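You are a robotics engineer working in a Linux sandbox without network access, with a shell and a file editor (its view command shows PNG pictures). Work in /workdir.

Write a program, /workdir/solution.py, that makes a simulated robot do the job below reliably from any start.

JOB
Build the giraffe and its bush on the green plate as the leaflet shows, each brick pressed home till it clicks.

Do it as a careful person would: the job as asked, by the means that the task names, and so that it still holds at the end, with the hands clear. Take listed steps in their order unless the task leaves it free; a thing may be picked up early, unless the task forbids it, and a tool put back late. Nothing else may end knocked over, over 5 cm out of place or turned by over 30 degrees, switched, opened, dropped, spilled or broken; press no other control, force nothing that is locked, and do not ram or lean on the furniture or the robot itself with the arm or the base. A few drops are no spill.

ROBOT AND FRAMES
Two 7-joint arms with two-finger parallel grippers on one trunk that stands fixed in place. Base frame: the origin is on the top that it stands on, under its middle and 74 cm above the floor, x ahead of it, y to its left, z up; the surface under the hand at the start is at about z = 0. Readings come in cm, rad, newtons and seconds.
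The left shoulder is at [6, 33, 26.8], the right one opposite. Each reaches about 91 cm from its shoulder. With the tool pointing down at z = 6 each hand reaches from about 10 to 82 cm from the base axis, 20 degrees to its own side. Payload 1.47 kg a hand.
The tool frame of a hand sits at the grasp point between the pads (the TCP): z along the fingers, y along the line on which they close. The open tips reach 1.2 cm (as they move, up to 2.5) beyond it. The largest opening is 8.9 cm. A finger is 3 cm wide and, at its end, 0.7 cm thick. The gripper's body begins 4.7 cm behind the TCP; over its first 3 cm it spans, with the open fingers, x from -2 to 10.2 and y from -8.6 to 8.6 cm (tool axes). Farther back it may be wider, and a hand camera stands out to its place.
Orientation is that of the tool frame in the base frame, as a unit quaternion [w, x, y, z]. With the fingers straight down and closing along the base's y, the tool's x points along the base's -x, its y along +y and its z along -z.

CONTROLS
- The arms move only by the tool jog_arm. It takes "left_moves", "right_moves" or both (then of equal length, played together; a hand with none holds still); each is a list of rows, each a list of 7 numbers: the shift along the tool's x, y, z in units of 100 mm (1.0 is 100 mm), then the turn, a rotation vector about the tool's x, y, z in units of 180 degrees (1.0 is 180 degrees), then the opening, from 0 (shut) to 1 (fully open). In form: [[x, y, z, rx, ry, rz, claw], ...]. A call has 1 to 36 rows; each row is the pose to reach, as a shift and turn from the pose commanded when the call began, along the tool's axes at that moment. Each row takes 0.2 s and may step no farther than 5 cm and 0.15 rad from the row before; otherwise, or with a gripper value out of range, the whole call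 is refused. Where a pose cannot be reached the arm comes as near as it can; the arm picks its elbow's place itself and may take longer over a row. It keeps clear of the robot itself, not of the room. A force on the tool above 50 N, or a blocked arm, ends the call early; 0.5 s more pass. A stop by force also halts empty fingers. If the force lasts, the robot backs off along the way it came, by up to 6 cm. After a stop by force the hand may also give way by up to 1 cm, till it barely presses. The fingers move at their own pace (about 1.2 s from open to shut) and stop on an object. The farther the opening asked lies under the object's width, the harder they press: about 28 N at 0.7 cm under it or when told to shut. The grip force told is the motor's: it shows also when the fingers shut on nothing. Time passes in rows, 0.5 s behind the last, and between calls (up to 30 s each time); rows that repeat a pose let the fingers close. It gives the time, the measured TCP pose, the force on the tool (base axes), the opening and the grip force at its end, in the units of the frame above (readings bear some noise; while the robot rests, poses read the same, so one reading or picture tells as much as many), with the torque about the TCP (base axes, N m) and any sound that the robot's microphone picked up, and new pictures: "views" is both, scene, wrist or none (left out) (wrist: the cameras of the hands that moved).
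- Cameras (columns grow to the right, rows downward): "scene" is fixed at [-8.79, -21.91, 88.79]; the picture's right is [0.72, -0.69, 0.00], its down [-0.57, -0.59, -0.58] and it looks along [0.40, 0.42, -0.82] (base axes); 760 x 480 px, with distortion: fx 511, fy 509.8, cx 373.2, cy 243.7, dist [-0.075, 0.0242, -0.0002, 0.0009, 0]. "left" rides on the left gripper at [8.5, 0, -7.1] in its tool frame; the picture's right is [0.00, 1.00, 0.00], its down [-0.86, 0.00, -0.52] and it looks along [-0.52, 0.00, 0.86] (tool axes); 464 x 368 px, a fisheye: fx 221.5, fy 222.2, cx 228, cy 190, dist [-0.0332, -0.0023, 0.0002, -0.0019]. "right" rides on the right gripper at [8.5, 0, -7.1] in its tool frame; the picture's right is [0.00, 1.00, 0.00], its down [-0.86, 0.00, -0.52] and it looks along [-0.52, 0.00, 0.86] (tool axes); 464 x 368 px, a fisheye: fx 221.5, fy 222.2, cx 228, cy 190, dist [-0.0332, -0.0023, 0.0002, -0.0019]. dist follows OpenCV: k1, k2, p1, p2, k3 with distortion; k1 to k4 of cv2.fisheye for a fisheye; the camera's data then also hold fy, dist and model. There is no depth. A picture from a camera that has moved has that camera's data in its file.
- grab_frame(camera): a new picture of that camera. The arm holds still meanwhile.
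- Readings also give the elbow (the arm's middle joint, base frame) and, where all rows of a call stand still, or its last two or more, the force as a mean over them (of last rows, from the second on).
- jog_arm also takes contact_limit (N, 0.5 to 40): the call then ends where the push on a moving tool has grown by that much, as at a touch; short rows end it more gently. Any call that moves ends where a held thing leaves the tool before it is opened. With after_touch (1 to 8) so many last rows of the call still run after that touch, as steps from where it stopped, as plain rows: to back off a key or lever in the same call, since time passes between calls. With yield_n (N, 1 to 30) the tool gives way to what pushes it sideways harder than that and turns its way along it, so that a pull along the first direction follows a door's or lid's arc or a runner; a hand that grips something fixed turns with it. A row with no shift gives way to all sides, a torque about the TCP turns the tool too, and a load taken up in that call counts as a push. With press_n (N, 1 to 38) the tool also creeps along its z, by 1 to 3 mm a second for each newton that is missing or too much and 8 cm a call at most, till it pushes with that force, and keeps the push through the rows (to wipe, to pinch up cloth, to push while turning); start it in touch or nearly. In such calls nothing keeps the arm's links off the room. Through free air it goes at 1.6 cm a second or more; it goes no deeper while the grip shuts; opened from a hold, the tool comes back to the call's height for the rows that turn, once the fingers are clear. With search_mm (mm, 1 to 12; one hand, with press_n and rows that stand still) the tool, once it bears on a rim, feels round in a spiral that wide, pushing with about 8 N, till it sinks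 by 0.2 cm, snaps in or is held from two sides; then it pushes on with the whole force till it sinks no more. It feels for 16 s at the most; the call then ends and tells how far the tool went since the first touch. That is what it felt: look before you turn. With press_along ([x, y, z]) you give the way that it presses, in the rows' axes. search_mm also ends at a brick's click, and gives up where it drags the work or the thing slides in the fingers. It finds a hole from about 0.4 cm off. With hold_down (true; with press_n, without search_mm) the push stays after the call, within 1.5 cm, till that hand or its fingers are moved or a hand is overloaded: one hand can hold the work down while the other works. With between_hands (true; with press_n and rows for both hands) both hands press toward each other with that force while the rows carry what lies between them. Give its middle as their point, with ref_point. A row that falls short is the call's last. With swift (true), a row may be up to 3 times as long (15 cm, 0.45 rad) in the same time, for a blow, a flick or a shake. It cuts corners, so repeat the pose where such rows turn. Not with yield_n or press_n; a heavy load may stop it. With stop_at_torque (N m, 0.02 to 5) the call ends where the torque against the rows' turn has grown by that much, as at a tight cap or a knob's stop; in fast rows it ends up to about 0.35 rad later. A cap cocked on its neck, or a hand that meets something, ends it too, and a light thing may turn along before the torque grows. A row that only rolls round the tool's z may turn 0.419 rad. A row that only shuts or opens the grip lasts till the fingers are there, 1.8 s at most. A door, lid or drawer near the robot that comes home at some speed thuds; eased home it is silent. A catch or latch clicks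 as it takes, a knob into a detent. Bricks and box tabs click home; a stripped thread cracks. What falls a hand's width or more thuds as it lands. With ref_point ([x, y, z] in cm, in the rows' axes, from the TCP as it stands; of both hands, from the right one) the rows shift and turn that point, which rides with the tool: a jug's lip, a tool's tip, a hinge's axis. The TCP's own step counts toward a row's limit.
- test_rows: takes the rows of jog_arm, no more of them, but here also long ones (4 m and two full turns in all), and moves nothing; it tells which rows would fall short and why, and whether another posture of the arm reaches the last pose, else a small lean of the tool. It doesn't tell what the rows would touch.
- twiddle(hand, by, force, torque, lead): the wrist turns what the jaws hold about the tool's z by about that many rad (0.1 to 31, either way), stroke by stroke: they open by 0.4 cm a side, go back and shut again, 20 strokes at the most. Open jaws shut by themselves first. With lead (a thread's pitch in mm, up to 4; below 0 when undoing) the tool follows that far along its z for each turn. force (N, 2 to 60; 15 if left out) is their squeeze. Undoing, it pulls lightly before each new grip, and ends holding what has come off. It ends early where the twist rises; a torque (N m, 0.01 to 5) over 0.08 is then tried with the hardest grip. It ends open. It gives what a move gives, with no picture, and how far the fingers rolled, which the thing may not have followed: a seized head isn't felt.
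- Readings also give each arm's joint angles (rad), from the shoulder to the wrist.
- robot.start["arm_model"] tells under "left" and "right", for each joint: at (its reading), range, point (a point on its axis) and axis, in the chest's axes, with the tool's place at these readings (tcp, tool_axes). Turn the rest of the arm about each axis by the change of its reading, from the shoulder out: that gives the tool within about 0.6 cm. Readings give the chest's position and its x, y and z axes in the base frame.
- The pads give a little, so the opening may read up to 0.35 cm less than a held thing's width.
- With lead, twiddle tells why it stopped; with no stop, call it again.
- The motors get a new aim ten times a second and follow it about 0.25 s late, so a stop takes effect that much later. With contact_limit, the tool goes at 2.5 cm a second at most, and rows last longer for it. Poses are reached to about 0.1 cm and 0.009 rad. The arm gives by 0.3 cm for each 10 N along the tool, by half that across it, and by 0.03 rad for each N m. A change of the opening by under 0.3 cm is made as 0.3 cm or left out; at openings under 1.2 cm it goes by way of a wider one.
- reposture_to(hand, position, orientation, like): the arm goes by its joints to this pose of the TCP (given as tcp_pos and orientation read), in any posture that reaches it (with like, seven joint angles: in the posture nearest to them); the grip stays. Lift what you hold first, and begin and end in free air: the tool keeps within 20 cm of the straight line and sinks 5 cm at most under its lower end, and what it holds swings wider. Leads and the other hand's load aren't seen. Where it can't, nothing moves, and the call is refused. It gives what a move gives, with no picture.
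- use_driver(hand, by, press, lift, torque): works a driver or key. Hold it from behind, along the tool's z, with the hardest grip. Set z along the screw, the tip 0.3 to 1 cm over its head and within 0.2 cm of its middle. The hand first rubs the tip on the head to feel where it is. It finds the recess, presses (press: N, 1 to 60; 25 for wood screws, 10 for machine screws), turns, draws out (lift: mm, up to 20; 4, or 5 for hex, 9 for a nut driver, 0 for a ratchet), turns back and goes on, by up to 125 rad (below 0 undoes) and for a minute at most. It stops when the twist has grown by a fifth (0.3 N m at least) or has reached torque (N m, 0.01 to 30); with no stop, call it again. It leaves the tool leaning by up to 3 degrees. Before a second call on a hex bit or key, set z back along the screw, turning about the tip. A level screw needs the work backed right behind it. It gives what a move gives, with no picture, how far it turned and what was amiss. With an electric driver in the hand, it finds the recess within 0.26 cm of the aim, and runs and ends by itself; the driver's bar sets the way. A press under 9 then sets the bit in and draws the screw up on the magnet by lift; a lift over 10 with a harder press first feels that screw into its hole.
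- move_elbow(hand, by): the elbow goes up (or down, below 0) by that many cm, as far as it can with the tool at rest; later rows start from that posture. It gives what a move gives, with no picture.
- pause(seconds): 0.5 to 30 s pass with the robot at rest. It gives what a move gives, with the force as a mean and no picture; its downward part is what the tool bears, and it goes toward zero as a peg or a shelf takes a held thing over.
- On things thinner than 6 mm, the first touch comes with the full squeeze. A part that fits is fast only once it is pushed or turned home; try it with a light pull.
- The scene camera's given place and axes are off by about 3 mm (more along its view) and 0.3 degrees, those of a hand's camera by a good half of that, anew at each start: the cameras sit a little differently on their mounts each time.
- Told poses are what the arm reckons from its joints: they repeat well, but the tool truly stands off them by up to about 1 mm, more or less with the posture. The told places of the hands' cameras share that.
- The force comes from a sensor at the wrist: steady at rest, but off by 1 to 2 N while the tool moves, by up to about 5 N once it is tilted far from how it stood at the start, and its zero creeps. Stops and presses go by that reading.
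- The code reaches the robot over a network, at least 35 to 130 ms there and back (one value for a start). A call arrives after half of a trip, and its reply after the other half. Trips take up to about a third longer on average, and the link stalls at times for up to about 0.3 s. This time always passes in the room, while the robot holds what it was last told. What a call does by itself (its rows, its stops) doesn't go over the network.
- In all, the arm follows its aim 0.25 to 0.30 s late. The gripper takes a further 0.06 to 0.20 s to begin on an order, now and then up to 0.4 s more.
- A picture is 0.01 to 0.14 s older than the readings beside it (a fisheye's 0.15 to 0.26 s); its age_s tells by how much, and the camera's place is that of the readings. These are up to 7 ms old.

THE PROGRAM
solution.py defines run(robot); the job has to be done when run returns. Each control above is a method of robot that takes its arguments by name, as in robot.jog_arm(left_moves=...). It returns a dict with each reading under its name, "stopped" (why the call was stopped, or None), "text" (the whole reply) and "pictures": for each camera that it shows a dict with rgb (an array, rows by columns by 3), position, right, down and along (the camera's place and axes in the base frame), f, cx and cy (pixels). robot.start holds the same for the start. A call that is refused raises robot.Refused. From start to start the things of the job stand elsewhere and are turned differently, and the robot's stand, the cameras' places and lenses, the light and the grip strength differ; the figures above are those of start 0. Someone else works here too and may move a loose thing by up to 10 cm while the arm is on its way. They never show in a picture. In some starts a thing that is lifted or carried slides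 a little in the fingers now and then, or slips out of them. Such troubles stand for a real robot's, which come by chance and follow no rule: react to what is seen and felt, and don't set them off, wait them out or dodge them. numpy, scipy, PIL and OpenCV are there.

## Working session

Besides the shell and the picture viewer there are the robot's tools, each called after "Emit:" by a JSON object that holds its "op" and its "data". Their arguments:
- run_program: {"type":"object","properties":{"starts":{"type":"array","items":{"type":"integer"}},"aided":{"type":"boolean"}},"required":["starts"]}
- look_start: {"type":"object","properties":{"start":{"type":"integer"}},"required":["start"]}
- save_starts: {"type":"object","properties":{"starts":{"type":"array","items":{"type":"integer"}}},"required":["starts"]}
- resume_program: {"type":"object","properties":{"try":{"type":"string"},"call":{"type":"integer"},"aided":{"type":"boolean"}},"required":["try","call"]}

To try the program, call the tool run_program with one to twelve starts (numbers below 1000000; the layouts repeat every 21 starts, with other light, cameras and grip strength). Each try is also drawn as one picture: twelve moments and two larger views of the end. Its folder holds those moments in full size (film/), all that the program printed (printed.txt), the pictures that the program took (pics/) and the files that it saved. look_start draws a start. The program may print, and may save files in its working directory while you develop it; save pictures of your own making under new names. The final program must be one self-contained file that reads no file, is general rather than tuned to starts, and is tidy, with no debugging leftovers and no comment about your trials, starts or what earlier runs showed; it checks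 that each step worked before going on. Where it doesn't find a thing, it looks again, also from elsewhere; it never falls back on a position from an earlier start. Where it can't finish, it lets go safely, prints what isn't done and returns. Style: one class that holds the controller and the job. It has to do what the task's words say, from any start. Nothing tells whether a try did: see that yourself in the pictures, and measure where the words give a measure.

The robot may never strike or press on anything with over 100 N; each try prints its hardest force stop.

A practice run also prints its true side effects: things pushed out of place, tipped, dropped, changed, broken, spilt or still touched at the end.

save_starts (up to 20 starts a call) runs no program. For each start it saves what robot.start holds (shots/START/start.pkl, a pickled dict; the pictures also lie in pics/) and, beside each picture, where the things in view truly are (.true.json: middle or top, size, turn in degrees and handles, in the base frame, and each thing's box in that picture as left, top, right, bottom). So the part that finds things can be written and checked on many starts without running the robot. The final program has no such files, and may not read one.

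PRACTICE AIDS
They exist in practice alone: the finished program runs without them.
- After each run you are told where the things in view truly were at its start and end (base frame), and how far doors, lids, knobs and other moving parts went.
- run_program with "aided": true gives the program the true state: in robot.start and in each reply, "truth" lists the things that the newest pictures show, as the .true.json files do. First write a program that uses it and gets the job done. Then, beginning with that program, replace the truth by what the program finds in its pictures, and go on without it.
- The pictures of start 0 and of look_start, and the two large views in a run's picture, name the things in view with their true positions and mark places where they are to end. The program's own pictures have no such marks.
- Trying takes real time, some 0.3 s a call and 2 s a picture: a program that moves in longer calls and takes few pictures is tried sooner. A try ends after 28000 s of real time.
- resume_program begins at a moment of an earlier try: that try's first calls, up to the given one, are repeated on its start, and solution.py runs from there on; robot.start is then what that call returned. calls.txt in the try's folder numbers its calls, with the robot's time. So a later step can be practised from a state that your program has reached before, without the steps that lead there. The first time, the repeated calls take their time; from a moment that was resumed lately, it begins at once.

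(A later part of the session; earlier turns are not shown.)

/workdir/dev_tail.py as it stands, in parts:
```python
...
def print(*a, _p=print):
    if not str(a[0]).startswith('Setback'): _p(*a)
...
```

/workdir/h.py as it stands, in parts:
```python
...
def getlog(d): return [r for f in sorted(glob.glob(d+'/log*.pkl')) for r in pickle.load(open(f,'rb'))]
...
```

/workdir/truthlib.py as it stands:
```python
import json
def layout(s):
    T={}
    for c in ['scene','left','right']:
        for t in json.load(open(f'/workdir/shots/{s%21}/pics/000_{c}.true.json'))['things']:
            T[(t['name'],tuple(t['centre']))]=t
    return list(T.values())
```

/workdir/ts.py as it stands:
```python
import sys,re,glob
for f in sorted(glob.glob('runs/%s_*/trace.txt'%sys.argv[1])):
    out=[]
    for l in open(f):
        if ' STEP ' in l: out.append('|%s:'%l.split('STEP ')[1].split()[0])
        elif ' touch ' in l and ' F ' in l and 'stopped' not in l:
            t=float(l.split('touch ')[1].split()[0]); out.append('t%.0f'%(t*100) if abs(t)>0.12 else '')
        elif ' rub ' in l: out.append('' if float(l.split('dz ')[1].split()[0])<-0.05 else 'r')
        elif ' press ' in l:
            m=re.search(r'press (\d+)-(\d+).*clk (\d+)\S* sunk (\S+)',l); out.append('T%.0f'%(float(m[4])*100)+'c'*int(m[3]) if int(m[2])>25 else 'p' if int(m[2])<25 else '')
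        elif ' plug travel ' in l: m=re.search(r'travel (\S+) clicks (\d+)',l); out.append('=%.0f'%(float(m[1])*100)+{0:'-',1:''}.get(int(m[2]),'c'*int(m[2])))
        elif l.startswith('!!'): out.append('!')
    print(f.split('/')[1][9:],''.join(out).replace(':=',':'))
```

Emit:
{"op": "run_program", "data": {"starts": [111,116,117,118,119,120,121,122,123,124,125], "aided": true}}

```text
start 111: the program ran to its end; ended at 723 s after 506 calls; force stops 0; side effects: none; picture: runs/023_start111/film.png
truly, at the start (base frame, cm): green base plate middle [26.5, 14.9, 0.5], turned -179.0 degrees; brown two-by-two brick middle [22.5, 39.6, 1.2], turned 118.0 degrees; brown two-by-two brick middle [29.2, 40.7, 1.2], turned -91.0 degrees; light green round brick middle [27.6, 30.7, 1.2], turned 75.0 degrees; yellow two-by-two brick middle [41.6, 27.2, 1.2], turned 122.0 degrees; yellow two-by-two brick middle [42.7, 45.9, 1.2], turned 176.0 degrees; yellow two-by-six brick middle [18.7, -13.5, 1.2], turned 76.0 degrees; yellow two-by-two sloped brick middle [40.0, 34.9, 1.2], turned -76.0 degrees; orange two-by-two brick middle [37.0, 45.1, 1.2], turned 172.0 degrees; yellow two-by-two brick middle [20.9, 48.9, 1.2], turned -82.0 degrees; yellow two-by-two sloped brick middle [16.8, 27.5, 1.2], turned 144.0 degrees; orange two-by-two brick middle [28.0, 51.5, 1.2], turned 85.0 degrees; yellow two-by-two brick middle [29.5, 46.4, 1.2], turned -94.0 degrees; orange two-by-two brick middle [14.8, 38.6, 1.2], turned 139.0 degrees; yellow two-by-three brick middle [16.8, -2.6, 1.2], turned -78.0 degrees; yellow two-by-three sloped brick middle [27.3, 0.7, 1.2], turned -122.0 degrees
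truly, at the end (base frame, cm): green base plate middle [26.2, 15.3, 0.5], turned 176.0 degrees; brown two-by-two brick middle [29.5, 16.7, 1.8], turned 86.0 degrees; light green round brick middle [25.9, 12.1, 1.8], turned -4.0 degrees; yellow two-by-two brick middle [29.5, 16.7, 3.7], turned 176.0 degrees; yellow two-by-six brick middle [26.3, 16.9, 5.7], turned 176.0 degrees; yellow two-by-two sloped brick middle [26.3, 16.9, 9.5], turned 176.0 degrees; orange two-by-two brick middle [29.5, 16.7, 9.5], turned 86.0 degrees; yellow two-by-two brick middle [29.4, 16.7, 11.4], turned 176.0 degrees; yellow two-by-two sloped brick middle [23.1, 17.2, 7.6], turned 176.0 degrees; orange two-by-two brick middle [26.3, 16.9, 7.6], turned -4.0 degrees; yellow two-by-two brick middle [29.5, 16.7, 7.6], turned 176.0 degrees; orange two-by-two brick middle [29.4, 16.7, 13.3], turned 86.0 degrees; yellow two-by-three brick middle [30.2, 16.7, 15.3], turned -4.0 degrees; yellow two-by-three sloped brick middle [30.2, 16.7, 17.2], turned -4.0 degrees; brown round brick middle [28.6, 16.0, 19.1], turned 14.0 degrees; brown round brick middle [28.7, 17.6, 19.1], turned 82.0 degrees
The giraffe and its bush are built.
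END built 17 calls 506 t 722.7 cpu 43 setbacks 0

start 116: the program ran to its end; ended at 803 s after 542 calls; force stops 0; side effects: none; picture: runs/023_start116/film.png
truly, at the start (base frame, cm): green base plate middle [31.7, 16.0, 0.5], turned 21.0 degrees; brown two-by-two brick middle [15.7, 35.1, 1.2], turned -139.0 degrees; brown two-by-two brick middle [29.4, 39.4, 1.2], turned -98.0 degrees; light green round brick middle [28.3, 29.5, 1.2], turned 167.0 degrees; yellow two-by-two brick middle [40.7, 30.8, 1.2], turned 107.0 degrees; yellow two-by-two brick middle [43.2, 44.9, 1.2], turned -177.0 degrees; yellow two-by-six brick middle [15.6, -12.5, 1.2], turned 141.0 degrees; yellow two-by-two sloped brick middle [39.7, 39.0, 1.2], turned -95.0 degrees; orange two-by-two brick middle [36.9, 44.5, 1.2], turned -50.0 degrees; yellow two-by-two brick middle [24.6, 46.9, 1.2], turned -117.0 degrees; yellow two-by-two sloped brick middle [14.9, 45.1, 1.2], turned -17.0 degrees; orange two-by-two brick middle [29.5, 34.5, 1.2], turned -90.0 degrees; yellow two-by-two brick middle [31.4, 50.3, 1.2], turned 171.0 degrees; orange two-by-two brick middle [21.7, 33.2, 1.2], turned 159.0 degrees; yellow two-by-three brick middle [17.5, -0.9, 1.2], turned 147.0 degrees; yellow two-by-three sloped brick middle [28.9, 0.5, 1.2], turned 19.0 degrees
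truly, at the end (base frame, cm): green base plate middle [30.5, 15.7, 0.5], turned 17.0 degrees; brown two-by-two brick middle [33.1, 18.2, 1.8], turned -163.0 degrees; brown two-by-two brick middle [27.0, 16.3, 1.8], turned -163.0 degrees; light green round brick middle [31.4, 12.7, 1.8], turned 107.0 degrees; yellow two-by-two brick middle [33.1, 18.2, 11.4], turned 17.0 degrees; yellow two-by-two brick middle [33.1, 18.2, 3.7], turned 107.0 degrees; yellow two-by-six brick middle [30.0, 17.3, 5.7], turned -163.0 degrees; yellow two-by-two sloped brick middle [27.0, 16.4, 7.6], turned -163.0 degrees; orange two-by-two brick middle [33.1, 18.2, 9.5], turned 17.0 degrees; yellow two-by-two brick middle [27.0, 16.3, 3.7], turned 107.0 degrees; yellow two-by-two sloped brick middle [30.0, 17.3, 9.5], turned -163.0 degrees; orange two-by-two brick middle [30.0, 17.3, 7.6], turned -73.0 degrees; yellow two-by-two brick middle [33.1, 18.2, 7.6], turned 107.0 degrees; orange two-by-two brick middle [33.1, 18.2, 13.3], turned 107.0 degrees; yellow two-by-three brick middle [33.8, 18.5, 15.3], turned -163.0 degrees; yellow two-by-three sloped brick middle [33.8, 18.5, 17.2], turned 17.0 degrees
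The giraffe and its bush are built.
END built 17 calls 542 t 803.0 cpu 49 setbacks 0

start 117: the program ran to its end; ended at 832 s after 562 calls; force stops 0; side effects: none; picture: runs/023_start117/film.png
truly, at the start (base frame, cm): green base plate middle [25.1, 14.1, 0.5], turned 114.0 degrees; brown two-by-two brick middle [9.2, 50.1, 1.2], turned -23.0 degrees; brown two-by-two brick middle [24.7, 41.5, 1.2], turned -178.0 degrees; light green round brick middle [22.6, 33.2, 1.2], turned -39.0 degrees; yellow two-by-two brick middle [35.9, 35.1, 1.2], turned 157.0 degrees; yellow two-by-two brick middle [34.4, 49.9, 1.2], turned -132.0 degrees; yellow two-by-six brick middle [21.1, -15.0, 1.2], turned -39.0 degrees; yellow two-by-two sloped brick middle [29.7, 31.3, 1.2], turned -105.0 degrees; orange two-by-two brick middle [33.6, 42.1, 1.2], turned -104.0 degrees; yellow two-by-two brick middle [16.9, 50.9, 1.2], turned -76.0 degrees; yellow two-by-two sloped brick middle [18.1, 39.7, 1.2], turned -149.0 degrees; orange two-by-two brick middle [14.6, 57.2, 1.2], turned -121.0 degrees; yellow two-by-two brick middle [23.4, 56.4, 1.2], turned 168.0 degrees; orange two-by-two brick middle [15.4, 32.6, 1.2], turned -126.0 degrees; yellow two-by-three brick middle [11.5, 4.6, 1.2], turned 138.0 degrees; yellow two-by-three sloped brick middle [26.4, 1.3, 1.2], turned -15.0 degrees
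truly, at the end (base frame, cm): green base plate middle [24.4, 15.0, 0.5], turned 111.0 degrees; brown two-by-two brick middle [27.0, 12.5, 1.8], turned -69.0 degrees; brown two-by-two brick middle [24.8, 18.5, 1.8], turned 111.0 degrees; light green round brick middle [21.4, 13.8, 1.8], turned 21.0 degrees; yellow two-by-two brick middle [24.8, 18.5, 3.7], turned 111.0 degrees; yellow two-by-two brick middle [27.0, 12.5, 3.7], turned 111.0 degrees; yellow two-by-six brick middle [25.9, 15.5, 5.7], turned -69.0 degrees; yellow two-by-two sloped brick middle [24.8, 18.5, 7.6], turned 111.0 degrees; yellow two-by-two brick middle [27.0, 12.6, 11.4], turned -159.0 degrees; yellow two-by-two sloped brick middle [25.9, 15.5, 9.5], turned 111.0 degrees; orange two-by-two brick middle [27.0, 12.6, 13.3], turned 111.0 degrees; yellow two-by-three brick middle [27.3, 11.8, 15.3], turned 111.0 degrees; yellow two-by-three sloped brick middle [27.3, 11.8, 17.2], turned -69.0 degrees; brown round brick middle [26.0, 13.1, 19.1], turned 94.0 degrees; brown round brick middle [27.5, 13.6, 19.1], turned 66.0 degrees
The giraffe and its bush are built.
END built 17 calls 562 t 831.9 cpu 70 setbacks 1

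start 118: the program ran to its end; ended at 730 s after 519 calls; force stops 0; side effects: none; picture: runs/023_start118/film.png
truly, at the start (base frame, cm): green base plate middle [33.8, 15.0, 0.5], turned 19.0 degrees; brown two-by-two brick middle [16.6, 37.9, 1.2], turned 132.0 degrees; brown two-by-two brick middle [28.5, 45.5, 1.2], turned -58.0 degrees; light green round brick middle [29.6, 32.3, 1.2], turned -177.0 degrees; yellow two-by-two brick middle [35.7, 35.8, 1.2], turned -87.0 degrees; yellow two-by-two brick middle [39.3, 50.2, 1.2], turned 171.0 degrees; yellow two-by-six brick middle [24.2, -12.5, 1.2], turned 175.0 degrees; yellow two-by-two sloped brick middle [42.3, 35.9, 1.2], turned -73.0 degrees; orange two-by-two brick middle [33.1, 53.3, 1.2], turned 39.0 degrees; yellow two-by-two brick middle [27.5, 51.2, 1.2], turned -89.0 degrees; yellow two-by-two sloped brick middle [24.8, 32.7, 1.2], turned 91.0 degrees; orange two-by-two brick middle [18.9, 56.2, 1.2], turned 42.0 degrees; yellow two-by-two brick middle [26.1, 57.4, 1.2], turned 114.0 degrees; orange two-by-two brick middle [24.4, 39.6, 1.2], turned 22.0 degrees; yellow two-by-three brick middle [16.7, -3.2, 1.2], turned 88.0 degrees; yellow two-by-three sloped brick middle [28.4, 2.2, 1.2], turned -32.0 degrees
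truly, at the end (base frame, cm): green base plate middle [33.1, 14.9, 0.5], turned 17.0 degrees; brown two-by-two brick middle [35.7, 17.3, 1.8], turned 107.0 degrees; brown two-by-two brick middle [29.5, 15.5, 1.8], turned -73.0 degrees; light green round brick middle [34.0, 11.8, 1.8], turned 107.0 degrees; yellow two-by-two brick middle [29.5, 15.5, 3.7], turned -163.0 degrees; yellow two-by-two brick middle [35.7, 17.3, 3.7], turned 107.0 degrees; yellow two-by-six brick middle [32.6, 16.4, 5.7], turned -163.0 degrees; yellow two-by-two sloped brick middle [29.5, 15.5, 7.6], turned -163.0 degrees; orange two-by-two brick middle [32.6, 16.4, 7.6], turned 17.0 degrees; yellow two-by-two brick middle [35.7, 17.4, 7.6], turned -163.0 degrees; yellow two-by-two sloped brick middle [32.6, 16.4, 9.5], turned -163.0 degrees; orange two-by-two brick middle [35.7, 17.4, 9.5], turned 17.0 degrees; yellow two-by-two brick middle [35.6, 17.4, 11.4], turned 17.0 degrees; orange two-by-two brick middle [35.6, 17.4, 13.3], turned 17.0 degrees; yellow two-by-three brick middle [36.4, 17.7, 15.3], turned -163.0 degrees; yellow two-by-three sloped brick middle [36.4, 17.7, 17.2], turned 17.0 degrees
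The giraffe and its bush are built.
END built 17 calls 519 t 729.7 cpu 43 setbacks 0

start 119: the program ran to its end; ended at 944 s after 615 calls; force stops 0; side effects: none; picture: runs/023_start119/film.png
truly, at the start (base frame, cm): green base plate middle [31.8, 16.9, 0.5], turned 160.0 degrees; brown two-by-two brick middle [17.4, 49.7, 1.2], turned 112.0 degrees; brown two-by-two brick middle [30.8, 57.0, 1.2], turned -151.0 degrees; light green round brick middle [28.6, 34.4, 1.2], turned -174.0 degrees; yellow two-by-two brick middle [41.6, 37.6, 1.2], turned 106.0 degrees; yellow two-by-two brick middle [42.5, 49.5, 1.2], turned 176.0 degrees; yellow two-by-six brick middle [25.8, -12.5, 1.2], turned 116.0 degrees; yellow two-by-two sloped brick middle [35.4, 38.2, 1.2], turned -80.0 degrees; orange two-by-two brick middle [35.9, 50.0, 1.2], turned 167.0 degrees; yellow two-by-two brick middle [24.3, 46.0, 1.2], turned -106.0 degrees; yellow two-by-two sloped brick middle [16.5, 32.8, 1.2], turned 112.0 degrees; orange two-by-two brick middle [29.7, 43.6, 1.2], turned -95.0 degrees; yellow two-by-two brick middle [30.0, 50.9, 1.2], turned -90.0 degrees; orange two-by-two brick middle [17.1, 42.6, 1.2], turned 140.0 degrees; yellow two-by-three brick middle [18.0, 4.4, 1.2], turned 120.0 degrees; yellow two-by-three sloped brick middle [27.9, -1.0, 1.2], turned 62.0 degrees
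truly, at the end (base frame, cm): green base plate middle [29.9, 14.7, 0.5], turned 151.0 degrees; brown two-by-two brick middle [33.5, 14.5, 1.8], turned 61.0 degrees; brown two-by-two brick middle [27.9, 17.6, 1.8], turned 151.0 degrees; light green round brick middle [28.4, 11.9, 1.8], turned 151.0 degrees; yellow two-by-two brick middle [33.5, 14.6, 11.4], turned 151.0 degrees; yellow two-by-two brick middle [33.5, 14.5, 7.6], turned 61.0 degrees; yellow two-by-six brick middle [30.7, 16.1, 5.7], turned 151.0 degrees; yellow two-by-two sloped brick middle [27.9, 17.6, 7.6], turned 151.0 degrees; orange two-by-two brick middle [33.5, 14.6, 9.5], turned 61.0 degrees; yellow two-by-two brick middle [33.5, 14.5, 3.7], turned -119.0 degrees; yellow two-by-two sloped brick middle [30.7, 16.1, 9.5], turned 151.0 degrees; orange two-by-two brick middle [30.7, 16.1, 7.6], turned -119.0 degrees; yellow two-by-two brick middle [27.9, 17.6, 3.7], turned -119.0 degrees; orange two-by-two brick middle [33.5, 14.6, 13.3], turned 61.0 degrees; yellow two-by-three brick middle [34.2, 14.2, 15.3], turned 151.0 degrees; yellow two-by-three sloped brick middle [34.2, 14.2, 17.2], turned -29.0 degrees
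The giraffe and its bush are built.
END built 17 calls 615 t 943.5 cpu 85 setbacks 0

start 120: the program ran to its end; ended at 817 s after 539 calls; force stops 0; side effects: none; picture: runs/023_start120/film.png
truly, at the start (base frame, cm): green base plate middle [27.3, 21.0, 0.5], turned 124.0 degrees; brown two-by-two brick middle [16.1, 40.4, 1.2], turned -176.0 degrees; brown two-by-two brick middle [23.9, 44.5, 1.2], turned -166.0 degrees; light green round brick middle [24.6, 32.5, 1.2], turned 175.0 degrees; yellow two-by-two brick middle [37.3, 38.1, 1.2], turned -143.0 degrees; yellow two-by-two brick middle [37.6, 49.3, 1.2], turned -143.0 degrees; yellow two-by-six brick middle [21.4, -0.3, 1.2], turned -58.0 degrees; yellow two-by-two sloped brick middle [35.0, 43.5, 1.2], turned -90.0 degrees; orange two-by-two brick middle [32.0, 49.0, 1.2], turned 166.0 degrees; yellow two-by-two brick middle [18.3, 52.8, 1.2], turned -86.0 degrees; yellow two-by-two sloped brick middle [12.6, 53.1, 1.2], turned 101.0 degrees; orange two-by-two brick middle [25.0, 39.4, 1.2], turned 1.0 degrees; yellow two-by-two brick middle [24.4, 55.7, 1.2], turned -8.0 degrees; orange two-by-two brick middle [9.2, 46.5, 1.2], turned -130.0 degrees; yellow two-by-three brick middle [10.2, -4.4, 1.2], turned -19.0 degrees; yellow two-by-three sloped brick middle [22.6, -17.2, 1.2], turned -72.0 degrees
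truly, at the end (base frame, cm): green base plate middle [25.9, 21.4, 0.5], turned 120.0 degrees; brown two-by-two brick middle [28.9, 19.5, 1.8], turned 120.0 degrees; brown two-by-two brick middle [25.7, 25.0, 1.8], turned 120.0 degrees; light green round brick middle [23.2, 19.8, 1.8], turned 120.0 degrees; yellow two-by-two brick middle [25.7, 25.0, 3.7], turned -150.0 degrees; yellow two-by-two brick middle [28.9, 19.5, 3.7], turned 120.0 degrees; yellow two-by-six brick middle [27.3, 22.2, 5.7], turned -60.0 degrees; yellow two-by-two sloped brick middle [25.7, 25.0, 7.6], turned 120.0 degrees; yellow two-by-two sloped brick middle [27.3, 22.2, 9.5], turned 120.0 degrees; yellow two-by-two brick middle [28.9, 19.5, 11.4], turned -60.0 degrees; orange two-by-two brick middle [28.9, 19.5, 13.3], turned 120.0 degrees; yellow two-by-three brick middle [29.3, 18.8, 15.3], turned 120.0 degrees; yellow two-by-three sloped brick middle [29.3, 18.8, 17.2], turned -60.0 degrees; brown round brick middle [27.8, 19.8, 19.1], turned -152.0 degrees; brown round brick middle [29.1, 20.6, 19.1], turned -61.0 degrees
The giraffe and its bush are built.
END built 17 calls 539 t 817.1 cpu 60 setbacks 1

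start 121: the program ran to its end; ended at 803 s after 551 calls; force stops 0; side effects: none; picture: runs/023_start121/film.png
truly, at the start (base frame, cm): green base plate middle [30.9, 13.8, 0.5], turned -108.0 degrees; brown two-by-two brick middle [13.4, 46.7, 1.2], turned -87.0 degrees; brown two-by-two brick middle [25.9, 52.0, 1.2], turned -22.0 degrees; light green round brick middle [28.1, 33.1, 1.2], turned -167.0 degrees; yellow two-by-two brick middle [32.3, 51.7, 1.2], turned -135.0 degrees; yellow two-by-two brick middle [42.3, 38.8, 1.2], turned 178.0 degrees; yellow two-by-six brick middle [18.0, -3.4, 1.2], turned 68.0 degrees; yellow two-by-two sloped brick middle [39.9, 29.1, 1.2], turned -124.0 degrees; orange two-by-two brick middle [42.1, 45.3, 1.2], turned 169.0 degrees; yellow two-by-two brick middle [19.2, 42.2, 1.2], turned -65.0 degrees; yellow two-by-two sloped brick middle [18.5, 29.0, 1.2], turned -39.0 degrees; orange two-by-two brick middle [28.5, 38.6, 1.2], turned -5.0 degrees; yellow two-by-two brick middle [29.5, 45.8, 1.2], turned -102.0 degrees; orange two-by-two brick middle [21.3, 35.3, 1.2], turned 47.0 degrees; yellow two-by-three brick middle [26.2, -1.7, 1.2], turned 31.0 degrees; yellow two-by-three sloped brick middle [30.6, -15.8, 1.2], turned -123.0 degrees
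truly, at the end (base frame, cm): green base plate middle [30.2, 14.7, 0.5], turned -112.0 degrees; brown two-by-two brick middle [32.9, 17.1, 1.8], turned -22.0 degrees; light green round brick middle [27.3, 15.9, 1.8], turned -112.0 degrees; yellow two-by-two brick middle [32.9, 17.1, 3.7], turned 158.0 degrees; yellow two-by-two brick middle [30.5, 11.2, 11.4], turned 68.0 degrees; yellow two-by-six brick middle [31.7, 14.1, 5.7], turned 68.0 degrees; yellow two-by-two sloped brick middle [32.9, 17.1, 7.6], turned 68.0 degrees; yellow two-by-two brick middle [30.5, 11.2, 7.6], turned 158.0 degrees; yellow two-by-two sloped brick middle [31.7, 14.1, 9.5], turned 68.0 degrees; yellow two-by-two brick middle [30.5, 11.2, 3.7], turned 158.0 degrees; orange two-by-two brick middle [30.5, 11.2, 13.3], turned -22.0 degrees; yellow two-by-three brick middle [30.2, 10.5, 15.3], turned 68.0 degrees; yellow two-by-three sloped brick middle [30.2, 10.5, 17.2], turned -112.0 degrees; brown round brick middle [31.5, 11.7, 19.1], turned 116.0 degrees; brown round brick middle [30.1, 12.3, 19.1], turned -51.0 degrees
The giraffe and its bush are built.
END built 17 calls 551 t 803.1 cpu 50 setbacks 2

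start 122: the program ran to its end; ended at 877 s after 578 calls; force stops 0; side effects: none; picture: runs/023_start122/film.png
truly, at the start (base frame, cm): green base plate middle [21.3, 20.0, 0.5], turned -164.0 degrees; brown two-by-two brick middle [11.7, 40.4, 1.2], turned -41.0 degrees; brown two-by-two brick middle [23.2, 45.9, 1.2], turned -89.0 degrees; light green round brick middle [23.0, 31.8, 1.2], turned -120.0 degrees; yellow two-by-two brick middle [31.8, 34.5, 1.2], turned -1.0 degrees; yellow two-by-two brick middle [38.4, 48.9, 1.2], turned 159.0 degrees; yellow two-by-six brick middle [22.5, 5.8, 1.2], turned 54.0 degrees; yellow two-by-two sloped brick middle [38.3, 37.8, 1.2], turned -173.0 degrees; orange two-by-two brick middle [29.5, 50.4, 1.2], turned -177.0 degrees; yellow two-by-two brick middle [19.1, 51.3, 1.2], turned -90.0 degrees; yellow two-by-two sloped brick middle [15.9, 33.6, 1.2], turned -43.0 degrees; orange two-by-two brick middle [22.9, 39.6, 1.2], turned 114.0 degrees; yellow two-by-two brick middle [24.0, 53.8, 1.2], turned -86.0 degrees; orange two-by-two brick middle [12.6, 51.6, 1.2], turned -45.0 degrees; yellow two-by-three brick middle [9.7, 4.7, 1.2], turned -171.0 degrees; yellow two-by-three sloped brick middle [26.7, -6.2, 1.2], turned 66.0 degrees
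truly, at the end (base frame, cm): green base plate middle [29.2, 20.6, 0.5], turned -164.0 degrees; brown two-by-two brick middle [31.9, 23.0, 1.8], turned -74.0 degrees; brown two-by-two brick middle [25.7, 21.2, 1.8], turned -164.0 degrees; light green round brick middle [30.1, 17.5, 1.8], turned -164.0 degrees; yellow two-by-two brick middle [25.7, 21.3, 3.7], turned -74.0 degrees; yellow two-by-two brick middle [31.9, 23.0, 3.7], turned 106.0 degrees; yellow two-by-six brick middle [28.8, 22.1, 5.7], turned -164.0 degrees; yellow two-by-two sloped brick middle [25.7, 21.3, 7.6], turned -164.0 degrees; orange two-by-two brick middle [28.8, 22.1, 7.6], turned 106.0 degrees; yellow two-by-two brick middle [31.8, 23.0, 11.4], turned -164.0 degrees; yellow two-by-two sloped brick middle [28.8, 22.1, 9.5], turned -164.0 degrees; orange two-by-two brick middle [31.8, 23.0, 13.3], turned 106.0 degrees; yellow two-by-two brick middle [31.8, 23.0, 7.6], turned -74.0 degrees; orange two-by-two brick middle [31.8, 23.0, 9.5], turned -164.0 degrees; yellow two-by-three brick middle [32.6, 23.2, 15.3], turned -164.0 degrees; yellow two-by-three sloped brick middle [32.5, 23.2, 17.2], turned 16.0 degrees
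The giraffe and its bush are built.
END built 17 calls 578 t 877.3 cpu 57 setbacks 0

start 123: the program ran to its end; ended at 850 s after 561 calls; force stops 0; side effects: none; picture: runs/023_start123/film.png
truly, at the start (base frame, cm): green base plate middle [27.1, 16.2, 0.5], turned -81.0 degrees; brown two-by-two brick middle [19.2, 42.6, 1.2], turned 165.0 degrees; brown two-by-two brick middle [24.5, 46.1, 1.2], turned -87.0 degrees; light green round brick middle [20.8, 31.6, 1.2], turned -179.0 degrees; yellow two-by-two brick middle [38.7, 34.6, 1.2], turned -35.0 degrees; yellow two-by-two brick middle [38.8, 46.4, 1.2], turned 179.0 degrees; yellow two-by-six brick middle [19.6, -8.7, 1.2], turned 16.0 degrees; yellow two-by-two sloped brick middle [34.1, 40.7, 1.2], turned 1.0 degrees; orange two-by-two brick middle [33.6, 50.0, 1.2], turned 166.0 degrees; yellow two-by-two brick middle [18.4, 51.6, 1.2], turned -85.0 degrees; yellow two-by-two sloped brick middle [15.5, 34.8, 1.2], turned -69.0 degrees; orange two-by-two brick middle [24.7, 40.3, 1.2], turned -86.0 degrees; yellow two-by-two brick middle [23.9, 52.0, 1.2], turned -98.0 degrees; orange two-by-two brick middle [12.6, 53.0, 1.2], turned -158.0 degrees; yellow two-by-three brick middle [16.7, 2.4, 1.2], turned 152.0 degrees; yellow two-by-three sloped brick middle [25.8, 3.0, 1.2], turned -157.0 degrees
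truly, at the end (base frame, cm): green base plate middle [26.1, 17.2, 0.5], turned -81.0 degrees; brown two-by-two brick middle [28.1, 14.3, 1.8], turned -171.0 degrees; brown two-by-two brick middle [27.2, 20.6, 1.8], turned -171.0 degrees; light green round brick middle [22.9, 16.7, 1.8], turned 99.0 degrees; yellow two-by-two brick middle [27.2, 20.6, 3.7], turned -81.0 degrees; yellow two-by-two brick middle [28.1, 14.3, 3.7], turned 99.0 degrees; yellow two-by-six brick middle [27.7, 17.5, 5.7], turned 99.0 degrees; yellow two-by-two sloped brick middle [27.2, 20.6, 7.6], turned 99.0 degrees; orange two-by-two brick middle [27.6, 17.5, 7.6], turned 9.0 degrees; yellow two-by-two brick middle [28.1, 14.3, 11.4], turned -171.0 degrees; yellow two-by-two sloped brick middle [27.6, 17.5, 9.5], turned 99.0 degrees; orange two-by-two brick middle [28.1, 14.3, 13.3], turned -171.0 degrees; yellow two-by-two brick middle [28.1, 14.3, 7.6], turned -171.0 degrees; orange two-by-two brick middle [28.1, 14.3, 9.5], turned -81.0 degrees; yellow two-by-three brick middle [28.2, 13.5, 15.3], turned 99.0 degrees; yellow two-by-three sloped brick middle [28.2, 13.5, 17.2], turned -81.0 degrees
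The giraffe and its bush are built.
END built 17 calls 561 t 849.7 cpu 70 setbacks 1

start 124: the program ran to its end; ended at 798 s after 528 calls; force stops 0; side effects: none; picture: runs/023_start124/film.png
truly, at the start (base frame, cm): green base plate middle [22.9, -21.0, 0.5], turned -171.0 degrees; brown two-by-two brick middle [12.1, -2.7, 1.2], turned 32.0 degrees; brown two-by-two brick middle [23.8, 6.2, 1.2], turned -90.0 degrees; light green round brick middle [24.5, -6.5, 1.2], turned 180.0 degrees; yellow two-by-two brick middle [34.7, -2.6, 1.2], turned 90.0 degrees; yellow two-by-two brick middle [37.9, 8.4, 1.2], turned -27.0 degrees; yellow two-by-six brick middle [17.7, -43.0, 1.2], turned -89.0 degrees; yellow two-by-two sloped brick middle [37.7, 3.1, 1.2], turned 177.0 degrees; orange two-by-two brick middle [30.9, 4.6, 1.2], turned 42.0 degrees; yellow two-by-two brick middle [18.9, 12.1, 1.2], turned -90.0 degrees; yellow two-by-two sloped brick middle [18.9, -2.9, 1.2], turned 119.0 degrees; orange two-by-two brick middle [25.7, -1.4, 1.2], turned -136.0 degrees; yellow two-by-two brick middle [16.3, 17.2, 1.2], turned 13.0 degrees; orange two-by-two brick middle [16.8, 4.2, 1.2], turned 5.0 degrees; yellow two-by-three brick middle [9.3, -44.2, 1.2], turned 117.0 degrees; yellow two-by-three sloped brick middle [25.6, -44.4, 1.2], turned -100.0 degrees
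truly, at the end (base frame, cm): green base plate middle [22.9, -17.9, 0.5], turned -172.0 degrees; brown two-by-two brick middle [25.8, -15.9, 1.8], turned 8.0 degrees; brown two-by-two brick middle [19.5, -16.8, 1.8], turned -82.0 degrees; yellow two-by-two brick middle [25.8, -15.9, 7.6], turned -82.0 degrees; yellow two-by-two brick middle [19.5, -16.8, 3.7], turned -82.0 degrees; yellow two-by-six brick middle [22.6, -16.3, 5.7], turned 8.0 degrees; yellow two-by-two sloped brick middle [19.5, -16.8, 7.6], turned -172.0 degrees; orange two-by-two brick middle [25.8, -15.9, 13.3], turned 8.0 degrees; yellow two-by-two brick middle [25.8, -15.9, 3.7], turned -172.0 degrees; yellow two-by-two sloped brick middle [22.6, -16.4, 9.5], turned -172.0 degrees; yellow two-by-two brick middle [25.8, -15.9, 11.4], turned 8.0 degrees; orange two-by-two brick middle [25.8, -15.9, 9.5], turned -82.0 degrees; yellow two-by-three brick middle [26.6, -15.8, 15.3], turned -172.0 degrees; yellow two-by-three sloped brick middle [26.6, -15.8, 17.2], turned 8.0 degrees; brown round brick middle [24.8, -15.3, 19.1], turned 78.0 degrees; brown round brick middle [25.1, -16.8, 19.1], turned -147.0 degrees
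The giraffe and its bush are built.
END built 17 calls 528 t 798.2 cpu 63 setbacks 0

start 125: the program ran to its end; ended at 905 s after 597 calls; force stops 0; side effects: none; picture: runs/023_start125/film.png
truly, at the start (base frame, cm): green base plate middle [29.4, 20.5, 0.5], turned 116.0 degrees; brown two-by-two brick middle [17.2, 33.3, 1.2], turned -123.0 degrees; brown two-by-two brick middle [23.2, 39.4, 1.2], turned 33.0 degrees; light green round brick middle [23.3, 32.4, 1.2], turned 177.0 degrees; yellow two-by-two brick middle [34.3, 33.4, 1.2], turned -38.0 degrees; yellow two-by-two brick middle [38.6, 50.2, 1.2], turned -177.0 degrees; yellow two-by-six brick middle [18.5, -3.0, 1.2], turned 111.0 degrees; yellow two-by-two sloped brick middle [36.2, 41.7, 1.2], turned 7.0 degrees; orange two-by-two brick middle [30.8, 49.3, 1.2], turned 174.0 degrees; yellow two-by-two brick middle [15.8, 47.9, 1.2], turned -91.0 degrees; yellow two-by-two sloped brick middle [12.1, 40.1, 1.2], turned -81.0 degrees; orange two-by-two brick middle [23.6, 45.3, 1.2], turned -45.0 degrees; yellow two-by-two brick middle [22.9, 54.5, 1.2], turned -149.0 degrees; orange two-by-two brick middle [8.8, 49.2, 1.2], turned 45.0 degrees; yellow two-by-three brick middle [10.4, -1.5, 1.2], turned -3.0 degrees; yellow two-by-three sloped brick middle [25.5, -9.7, 1.2], turned 103.0 degrees
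truly, at the end (base frame, cm): green base plate middle [28.1, 20.7, 0.5], turned 113.0 degrees; brown two-by-two brick middle [30.8, 18.4, 1.8], turned -157.0 degrees; brown two-by-two brick middle [28.3, 24.3, 1.8], turned -67.0 degrees; light green round brick middle [25.1, 19.4, 1.8], turned 113.0 degrees; yellow two-by-two brick middle [30.8, 18.4, 7.6], turned -157.0 degrees; yellow two-by-two brick middle [28.3, 24.3, 3.7], turned 113.0 degrees; yellow two-by-six brick middle [29.5, 21.3, 5.7], turned 113.0 degrees; yellow two-by-two sloped brick middle [28.3, 24.3, 7.6], turned 113.0 degrees; orange two-by-two brick middle [30.8, 18.4, 9.5], turned 23.0 degrees; yellow two-by-two brick middle [30.7, 18.4, 11.4], turned -157.0 degrees; yellow two-by-two sloped brick middle [29.5, 21.3, 9.5], turned 113.0 degrees; orange two-by-two brick middle [29.5, 21.3, 7.6], turned -157.0 degrees; yellow two-by-two brick middle [30.8, 18.4, 3.7], turned 113.0 degrees; orange two-by-two brick middle [30.7, 18.4, 13.3], turned -67.0 degrees; yellow two-by-three brick middle [31.0, 17.6, 15.3], turned -67.0 degrees; yellow two-by-three sloped brick middle [31.0, 17.6, 17.2], turned -67.0 degrees
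The giraffe and its bush are built.
END built 17 calls 597 t 904.8 cpu 61 setbacks 0
```

```bash
cd /workdir; cp -r src src_v5; python ts.py 023; grep -h -e '^!!' -e shift runs/023_*/trace.txt | cut -c1-150; grep -c look_at runs/023_*/trace.txt | tr '\n' ' ' | sed 's/runs.023_start//g; s/.trace.txt//g'
```

```text
111 |0:42|1:43|2:41|3:43|4:44|5:58|6:42|7:42|8:43|9:48|10:43|11:45|12:42|13:42|14:44|15:42|16:t-14p=43
116 |0:41|1:r=44|2:42|3:41|4:43|5:40|6:42|7:40|8:43|9:43|10:42|11:42|12:42|13:42|14:42|15:t-19p=44|16:38
117 |0:42|1:41|2:46|3:44|4:t27=42|5:42|6:t13r=45|7:41|8:t13=43|9:44|10:39|11:33|12:!|12:44|13:43|14:50|15:t13r=44|16:44
118 |0:35|1:45|2:46|3:41|4:48|5:44|6:r=44|7:39|8:40|9:43|10:44|11:41|12:41|13:44|14:48|15:43|16:p=80
119 |0:42|1:rrrrrr=44|2:rrr=45|3:40|4:rr=45|5:45|6:41|7:r=39|8:43|9:43|10:42|11:rr=44|12:44|13:t13=43|14:43-t-19T-1t-14T2ct-20T0ct-20T-1c|15:t15=42|16:rrrrr=44
120 |0:39|1:42|2:46|3:43|4:50|5:!|5:45|6:42|7:40|8:39|9:r=46|10:45|11:42|12:43|13:44|14:r=46|15:r=43|16:45
121 |0:45|1:p=41|2:43|3:40|4:41|5:44|6:43|7:44|8:44|9:44|10:44|11:!|11:41|12:43|13:60|14:!|14:t13=44|15:42|16:41
122 |0:41|1:42|2:43|3:42|4:38|5:45|6:39|7:44|8:42|9:40|10:43|11:43|12:43|13:42|14:47|15:r=41|16:41
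123 |0:39|1:44|2:!|2:r=42|3:45|4:42|5:49|6:46|7:43|8:53|9:45|10:49|11:42|12:42|13:r=42|14:rrrr=43|15:44|16:41
124 |0:44|1:42|2:r=43|3:41|4:41|5:43|6:42|7:41|8:44|9:42|10:47|11:39|12:45|13:42|14:47|15:t15r=42|16:40
125 |0:41|1:41|2:45|3:42|4:48|5:43|6:48|7:42|8:42|9:40|10:43|11:42|12:42|13:43|14:40|15:rrrrrr=41|16:41
!! #386 take: RuntimeError("the fingers did not close on the brick's sides")
!! #175 fit_held: RuntimeError('the brick has slid in the fingers')
!! #359 take: RuntimeError("the fingers did not close on the brick's sides")
!! #462 jog: RuntimeError('the brick has slipped out of the fingers')
  #10 shift_plate from [21.45 20.08] 16
  #25 shifted to [30.35 20.09] 16
!! #111 jog: RuntimeError('the brick has slipped out of the fingers')
  #10 shift_plate from [ 23.01 -21.21] 9
  #23 shifted to [ 24.37 -16.48] 9
111:1 116:2 117:2 118:1 119:2 120:1 121:1 122:2 123:2 124:1 125:1 
```

```bash
cd /workdir && f(){ awk -v s="STEP $2 " -v e="STEP $(($2+1)) " 'index($0,s){p=1} index($0,e){p=0} p' runs/$1/trace.txt | sed -e 's/array//g; s/  */ /g; s/\[ /[/g' | cut -c1-170; }; f 023_start118 16; f 023_start119 1; f 023_start125 15; cat tt.py
```

```text
#475 t670.9 cpu38 STEP 16 brown 1x1 round
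 #479 move left b1x1 round [42.97 44.24 0. ] tilt0.0 m1.96 rg19 r38 psi44 p-0 gap3.1 cost3.8 r32 psi-46 p-0
 #489 aim [0.01 0.13 4.1 ] [0.18 -0.14 0.24] held [0.76 0. 3.16] (0.75, 0.54)
 #491 aim [0.14 -0.05 0.65] [-0.18 0.14 0.56] held [0.76 0. 3.16] (0.75, 0.58)
 #493 touch -0.11 F [0.3 -0.3 1.7]
 #500 press 5-15 -> clk 0 sunk 0.17 over 0.00 Fz [6. 10. 13. 14. 15. 16. 1.] z [-0.01 -0.01 -0.02 -0.06 -0.09 -0.16 -0.17]
 #506 press 5-25 -> clk 1 sunk 0.51 over -0.47 Fz [4. 10. 12. 15. 13. 1.] z [-0.01 -0.01 -0.02 -0.05 -0.51 -0.51]
 #506 plug travel 0.80 clicks 1 bias [-0.09 0. ]
 #508 look_at [33.03 14.87 0. ] (35.0,)
END built 17 calls 519 t 729.7 cpu 43
#40 t77.2 cpu8 STEP 1 brown 2x2
 #40 look_at [17.34 49.91 0. ] (30,)
 #52 move left b2x2 [30.76 56.98 0. ] tilt0.0 m1.95 rg19 r34 psi-15 p-0 gap4.7 cost1.5 r27 psi12 p-0
 #61 aim [0.21 -0.01 3.68] [0.02 0.11 0.37] held [-0.18 0. 3.61] (0.44, 0.69)
 #63 aim [-0.11 0.05 0.74] [0.02 0.11 -0.17] held [-0.15 0. 3.61] (0.44, 0.66)
 #65 touch -0.07 F [-1.1 0.8 6.2]
 #66 rub dz 0.02 rad 0.01 tan -0.01 F [-1. -1.4 5.5]
 #67 aim [-0.05 0.14 0.69] [0.02 0.11 -0.2 ] held [-0.15 0. 3.61] (0.44, 0.65)
 #68 rub dz -0.01 rad -0.05 tan -0.04 F [-0.8 -1. 5.5]
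 #69 aim [0.08 0.03 0.77] [-0.02 -0.11 0.12] held [-0.14 0.01 3.61] (0.44, 0.65)
 #70 rub dz -0.01 rad -0.00 tan -0.01 F [-1.2 -1.3 5.8]
 #71 aim [0.07 0.1 0.74] [-0.02 -0.11 -0.04] held [-0.15 0.01 3.61] (0.44, 0.65)
 #72 rub dz -0.01 rad 0.01 tan -0.07 F [-0.9 -1.3 5.5]
 #73 aim [-0.03 0.15 0.79] [-0.02 -0.11 -0.14] held [-0.16 0.01 3.61] (0.44, 0.66)
 #74 rub dz -0.02 rad 0.00 tan -0.05 F [-1.1 -1.3 5.8]
 #75 aim [-0.04 0.12 0.73] [-0.02 -0.11 -0.2 ] held [-0.16 0.01 3.61] (0.44, 0.66)
 #76 rub dz -0.01 rad -0.01 tan 0.00 F [-0.7 -1.4 5.6]
 #77 aim [0.04 0.04 0.76] [-0.02 -0.11 -0.12] held [-0.15 0.01 3.61] (0.44, 0.65)
 #78 rub dz -0.12 rad -0.04 tan -0.08 F [0. -0.6 2.7]
 #83 press 15-25 -> clk 1 sunk 0.32 over -0.11 Fz [8. 9. 12. 16. 0.] z [-0.03 -0.22 -0.31 -0.32 -0.32]
 #83 plug travel 0.44 clicks 1 bias [-0.12 0.06]
#525 t778.8 cpu48 STEP 15 brown 1x1 round
 #530 move left b1x1 round [31.19 39.15 0. ] tilt0.0 m1.81 rg19 r26 psi16 p-0 gap3.1 cost1.0 r28 psi54 p-0
 #539 aim [0.16 -0.19 4.17] [-0.32 -0.07 0.2 ] held [-0.09 -0. 3.12] (0.67, 0.5)
 #541 aim [0.04 -0.05 0.81] [-0.32 -0.06 -0.15] held [-0.08 -0. 3.12] (0.67, 0.5)
 #542 touch 0.08 F [-1.6 0.5 4.1]
 #543 aim [0.02 0.03 0.67] [0.19 -0.13 -0.34] held [-0.15 -0. 3.2 ] (0.62, 0.48)
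 #544 rub dz 0.00 rad -0.07 tan -0.07 F [-1.3 0.6 5.2]
 #545 aim [-0. 0.03 0.79] [0.19 -0.13 0.3 ] held [-0.13 0. 3.2 ] (0.62, 0.44)
 #546 rub dz -0.04 rad -0.04 tan -0.03 F [-0.9 0.4 4.7]
 #547 aim [0.02 0.05 0.75] [0.19 -0.13 0.46] held [-0.14 0. 3.2 ] (0.62, 0.38)
 #548 rub dz -0.02 rad -0.07 tan -0.03 F [-1. 0.2 4.8]
 #549 aim [-0.01 0.02 0.7 ] [0.1 0.35 0.29] held [-0.14 0. 3.2 ] (0.62, 0.41)
 #550 rub dz -0.01 rad -0.07 tan -0.02 F [-0.7 0.4 5.3]
 #551 aim [0.07 -0. 0.77] [-0.1 0.06 -0.35] held [-0.15 -0. 3.2 ] (0.62, 0.41)
 #552 rub dz -0.03 rad -0.07 tan -0.04 F [-0.9 0.6 5.2]
 #553 aim [-0.05 -0.06 0.65] [-0.1 0.06 0.11] held [-0.14 0. 3.2 ] (0.67, 0.42)
 #554 rub dz -0.02 rad -0.09 tan -0.00 F [-1. 0.3 4.9]
 #555 aim [0.02 -0.02 0.75] [-0.1 0.06 0.48] held [-0.14 0. 3.2 ] (0.67, 0.41)
 #556 rub dz -0.15 rad -0.10 tan -0.03 F [-0.7 0.3 2.7]
 #560 press 5-25 -> clk 1 sunk 0.26 over -0.08 Fz [3. 5. 8. 1.] z [-0.12 -0.27 -0.27 -0.26]
 #560 plug travel 0.41 clicks 1 bias [-0.12 0.06]
"""tt.py run from to [name filter]: tool, force and truth of the held brick / top of the model"""
from h import *
L=getlog(glob.glob('runs/*'+sys.argv[1])[-1]); a,b=map(int,sys.argv[2:4]); B=builder()
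for r in L:
    if a<=r['n']<=b and r['call']=='jog_arm':
        h=r['state']['hand']; p=np.array(r[h+'_tcp_pos']); T=[t for t in r.get('truth') or [] if np.linalg.norm(np.subtract(t['centre'],p))<(float(sys.argv[4]) if len(sys.argv)>4 else 4.5)]
        print(r['n'],p,r[h+'_force'],r[h+'_finger_gap'],'CLICK'*('click' in r['text']),' '.join('%s%s%s%s'%(kind(t['name'])[0][0],kind(t['name'])[1],t['centre'],t['foot_top_z']) for t in sorted(T,key=lambda t:-t['centre'][2])).replace(', ',','))
```

```bash
cd /workdir && cat h.py | head -70; python - <<'EOF'
from h import *
L=getlog('runs/023_start118')
for r in L:
    if r['n']>=489 and r.get('truth'):
        print(r['n'],[ (t['centre'],t['foot_top_z']) for t in r['truth'] if 'brown round' in t['name']])
r=[r for r in L if r.get('truth')][20]; print(r['truth'][0])
EOF
```

```text
import pickle,glob,time,sys
exec(''.join(open(f).read() for f in sorted(glob.glob('src/[0-7]*.py'))))
np.set_printoptions(precision=3,suppress=True,linewidth=200)
_S0=pickle.load(open('shots/0/start.pkl','rb'))
def builder(): return GiraffeBuilder(Record(start=_S0))
def load(f):
    L=pickle.load(open(f,'rb')); B=builder()
    R=[(r,h) for i,r in enumerate(L[1:],1) for h in ('left','right') if h in r['pictures'] and np.linalg.norm(np.subtract(r[h+'_tcp_pos'],L[i-1][h+'_tcp_pos']))>.5]
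    for h in ('left','right'):
        W=[r for r,k in R if k==h and r[h+'_finger_gap']>8][:4]
        if W: B.calibrate(h,W)
    V=[]
    for r,h in R: V.append(B.make_view(r,h)); V[-1].truth=r.get('truth'); V[-1].rgb=r['pictures'][h]['rgb']
    return B,V
def overlay(B,v,P,size=520,pad=8,box=None,r=20):
    uv=B.project(v,P); c=(uv.max(0)+uv.min(0))/2; w=(uv.max(0)-uv.min(0)).max()+2*pad
    if box: c=np.array(box[:2]);w=box[2]
    k=size/w; M=np.array([[k,0,size/2-k*c[0]],[0,k,size/2-k*c[1]]])
    im=cv2.warpAffine(v.rgb[...,::-1].astype(np.uint8),M,(size,size),flags=cv2.INTER_CUBIC)
    for p in uv: cv2.circle(im,tuple(np.int32((M@[*p,1])*16)),r,(255,0,255),-1,cv2.LINE_AA,4)
    return im
def sheet(ims,n,name='v/a.png'):
    ims=ims+[ims[0]*0]*(-len(ims)%n); cv2.imwrite(name,np.vstack([np.hstack(ims[i:i+n]) for i in range(0,len(ims),n)]))
def bgr(v): return v.rgb[...,::-1].astype(np.uint8).copy()
def outline(im,m,c=(255,0,255)):
    cv2.drawContours(im,cv2.findContours(m.astype(np.uint8),cv2.RETR_LIST,cv2.CHAIN_APPROX_NONE)[0],-1,c,1); return im

from truthlib import layout
def kind(n):
    c='lime' if 'light' in n else n.split()[0]
    k='plate' if 'plate' in n else ('2x2 round' if c=='lime' else '1x1 round') if 'round' in n else {'two':'2x2','three':'2x3','six':'2x6'}[n.split()[1].split('-')[2]]+(' slope' if 'slope' in n else '')
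    return c,k
def tpose(B,t): return B.pose([*t['centre'][:2],t['foot_top_z'][0]],[0,0,np.radians(t['yaw'])])
def startview(s):
    r=pickle.load(open(f'shots/{s}/start.pkl','rb')); B=builder(); B.calibrate('right',[r]); v=B.make_view(r,'right'); v.truth=layout(s); return B,v
def lastrun(s=None,k=-1): return sorted(glob.glob('runs/*_start%s'%('*' if s is None else s)))[k]
def getlog(d): return [r for f in sorted(glob.glob(d+'/log*.pkl')) for r in pickle.load(open(f,'rb'))]
def restore(r):
    B=builder(); S=r['state']; B.reply=r; B.hand=S['hand']; B.plate=S['plate']; B.built=B.slots[:S['built']]; B.leaflet=S['leaflet']; B.mounts=S['mounts']
    B.bricks=[Record(**dict(b,shape=shp(B,b['shape']),trusted=b.get('trusted',True))) for b in S['bricks']]
    B.held=S['held'] and Record(colour=S['held'][0],shape=shp(B,S['held'][1]),pose=S['held'][2],felt=False); B.upset=dict(S.get('upset',{})); B.failed=list(S.get('failed',[])); B.table=S.get('table',B.table); B.visited=list(S.get('visited',[])); return B
def shp(B,n): return B.shapes[n] if '/' not in n else B.shapes[n.split('/')[0]].fallen[int(n.split('/')[1])]
def at(L,n): return next(r for r in L if r['n']>=n)
def pview(B,r,h=None):
    h=h or B.hand; v=B.make_view(r,h); v.rgb=r['pictures'][h]['rgb']; v.truth=r.get('truth'); return v
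489 []
490 []
491 []
492 []
493 []
494 []
495 []
496 []
497 []
498 []
499 []
500 []
501 []
502 []
503 []
504 []
505 []
506 []
507 []
508 []
510 []
512 []
514 []
516 []
517 []
519 []
{'name': 'green base plate', 'centre': [33.8, 15.0, 0.5], 'size': [12.8, 9.6, 1.1], 'yaw': 19.0, 'tilt': 0, 'foot_top_z': [0.0, 1.1]}
```

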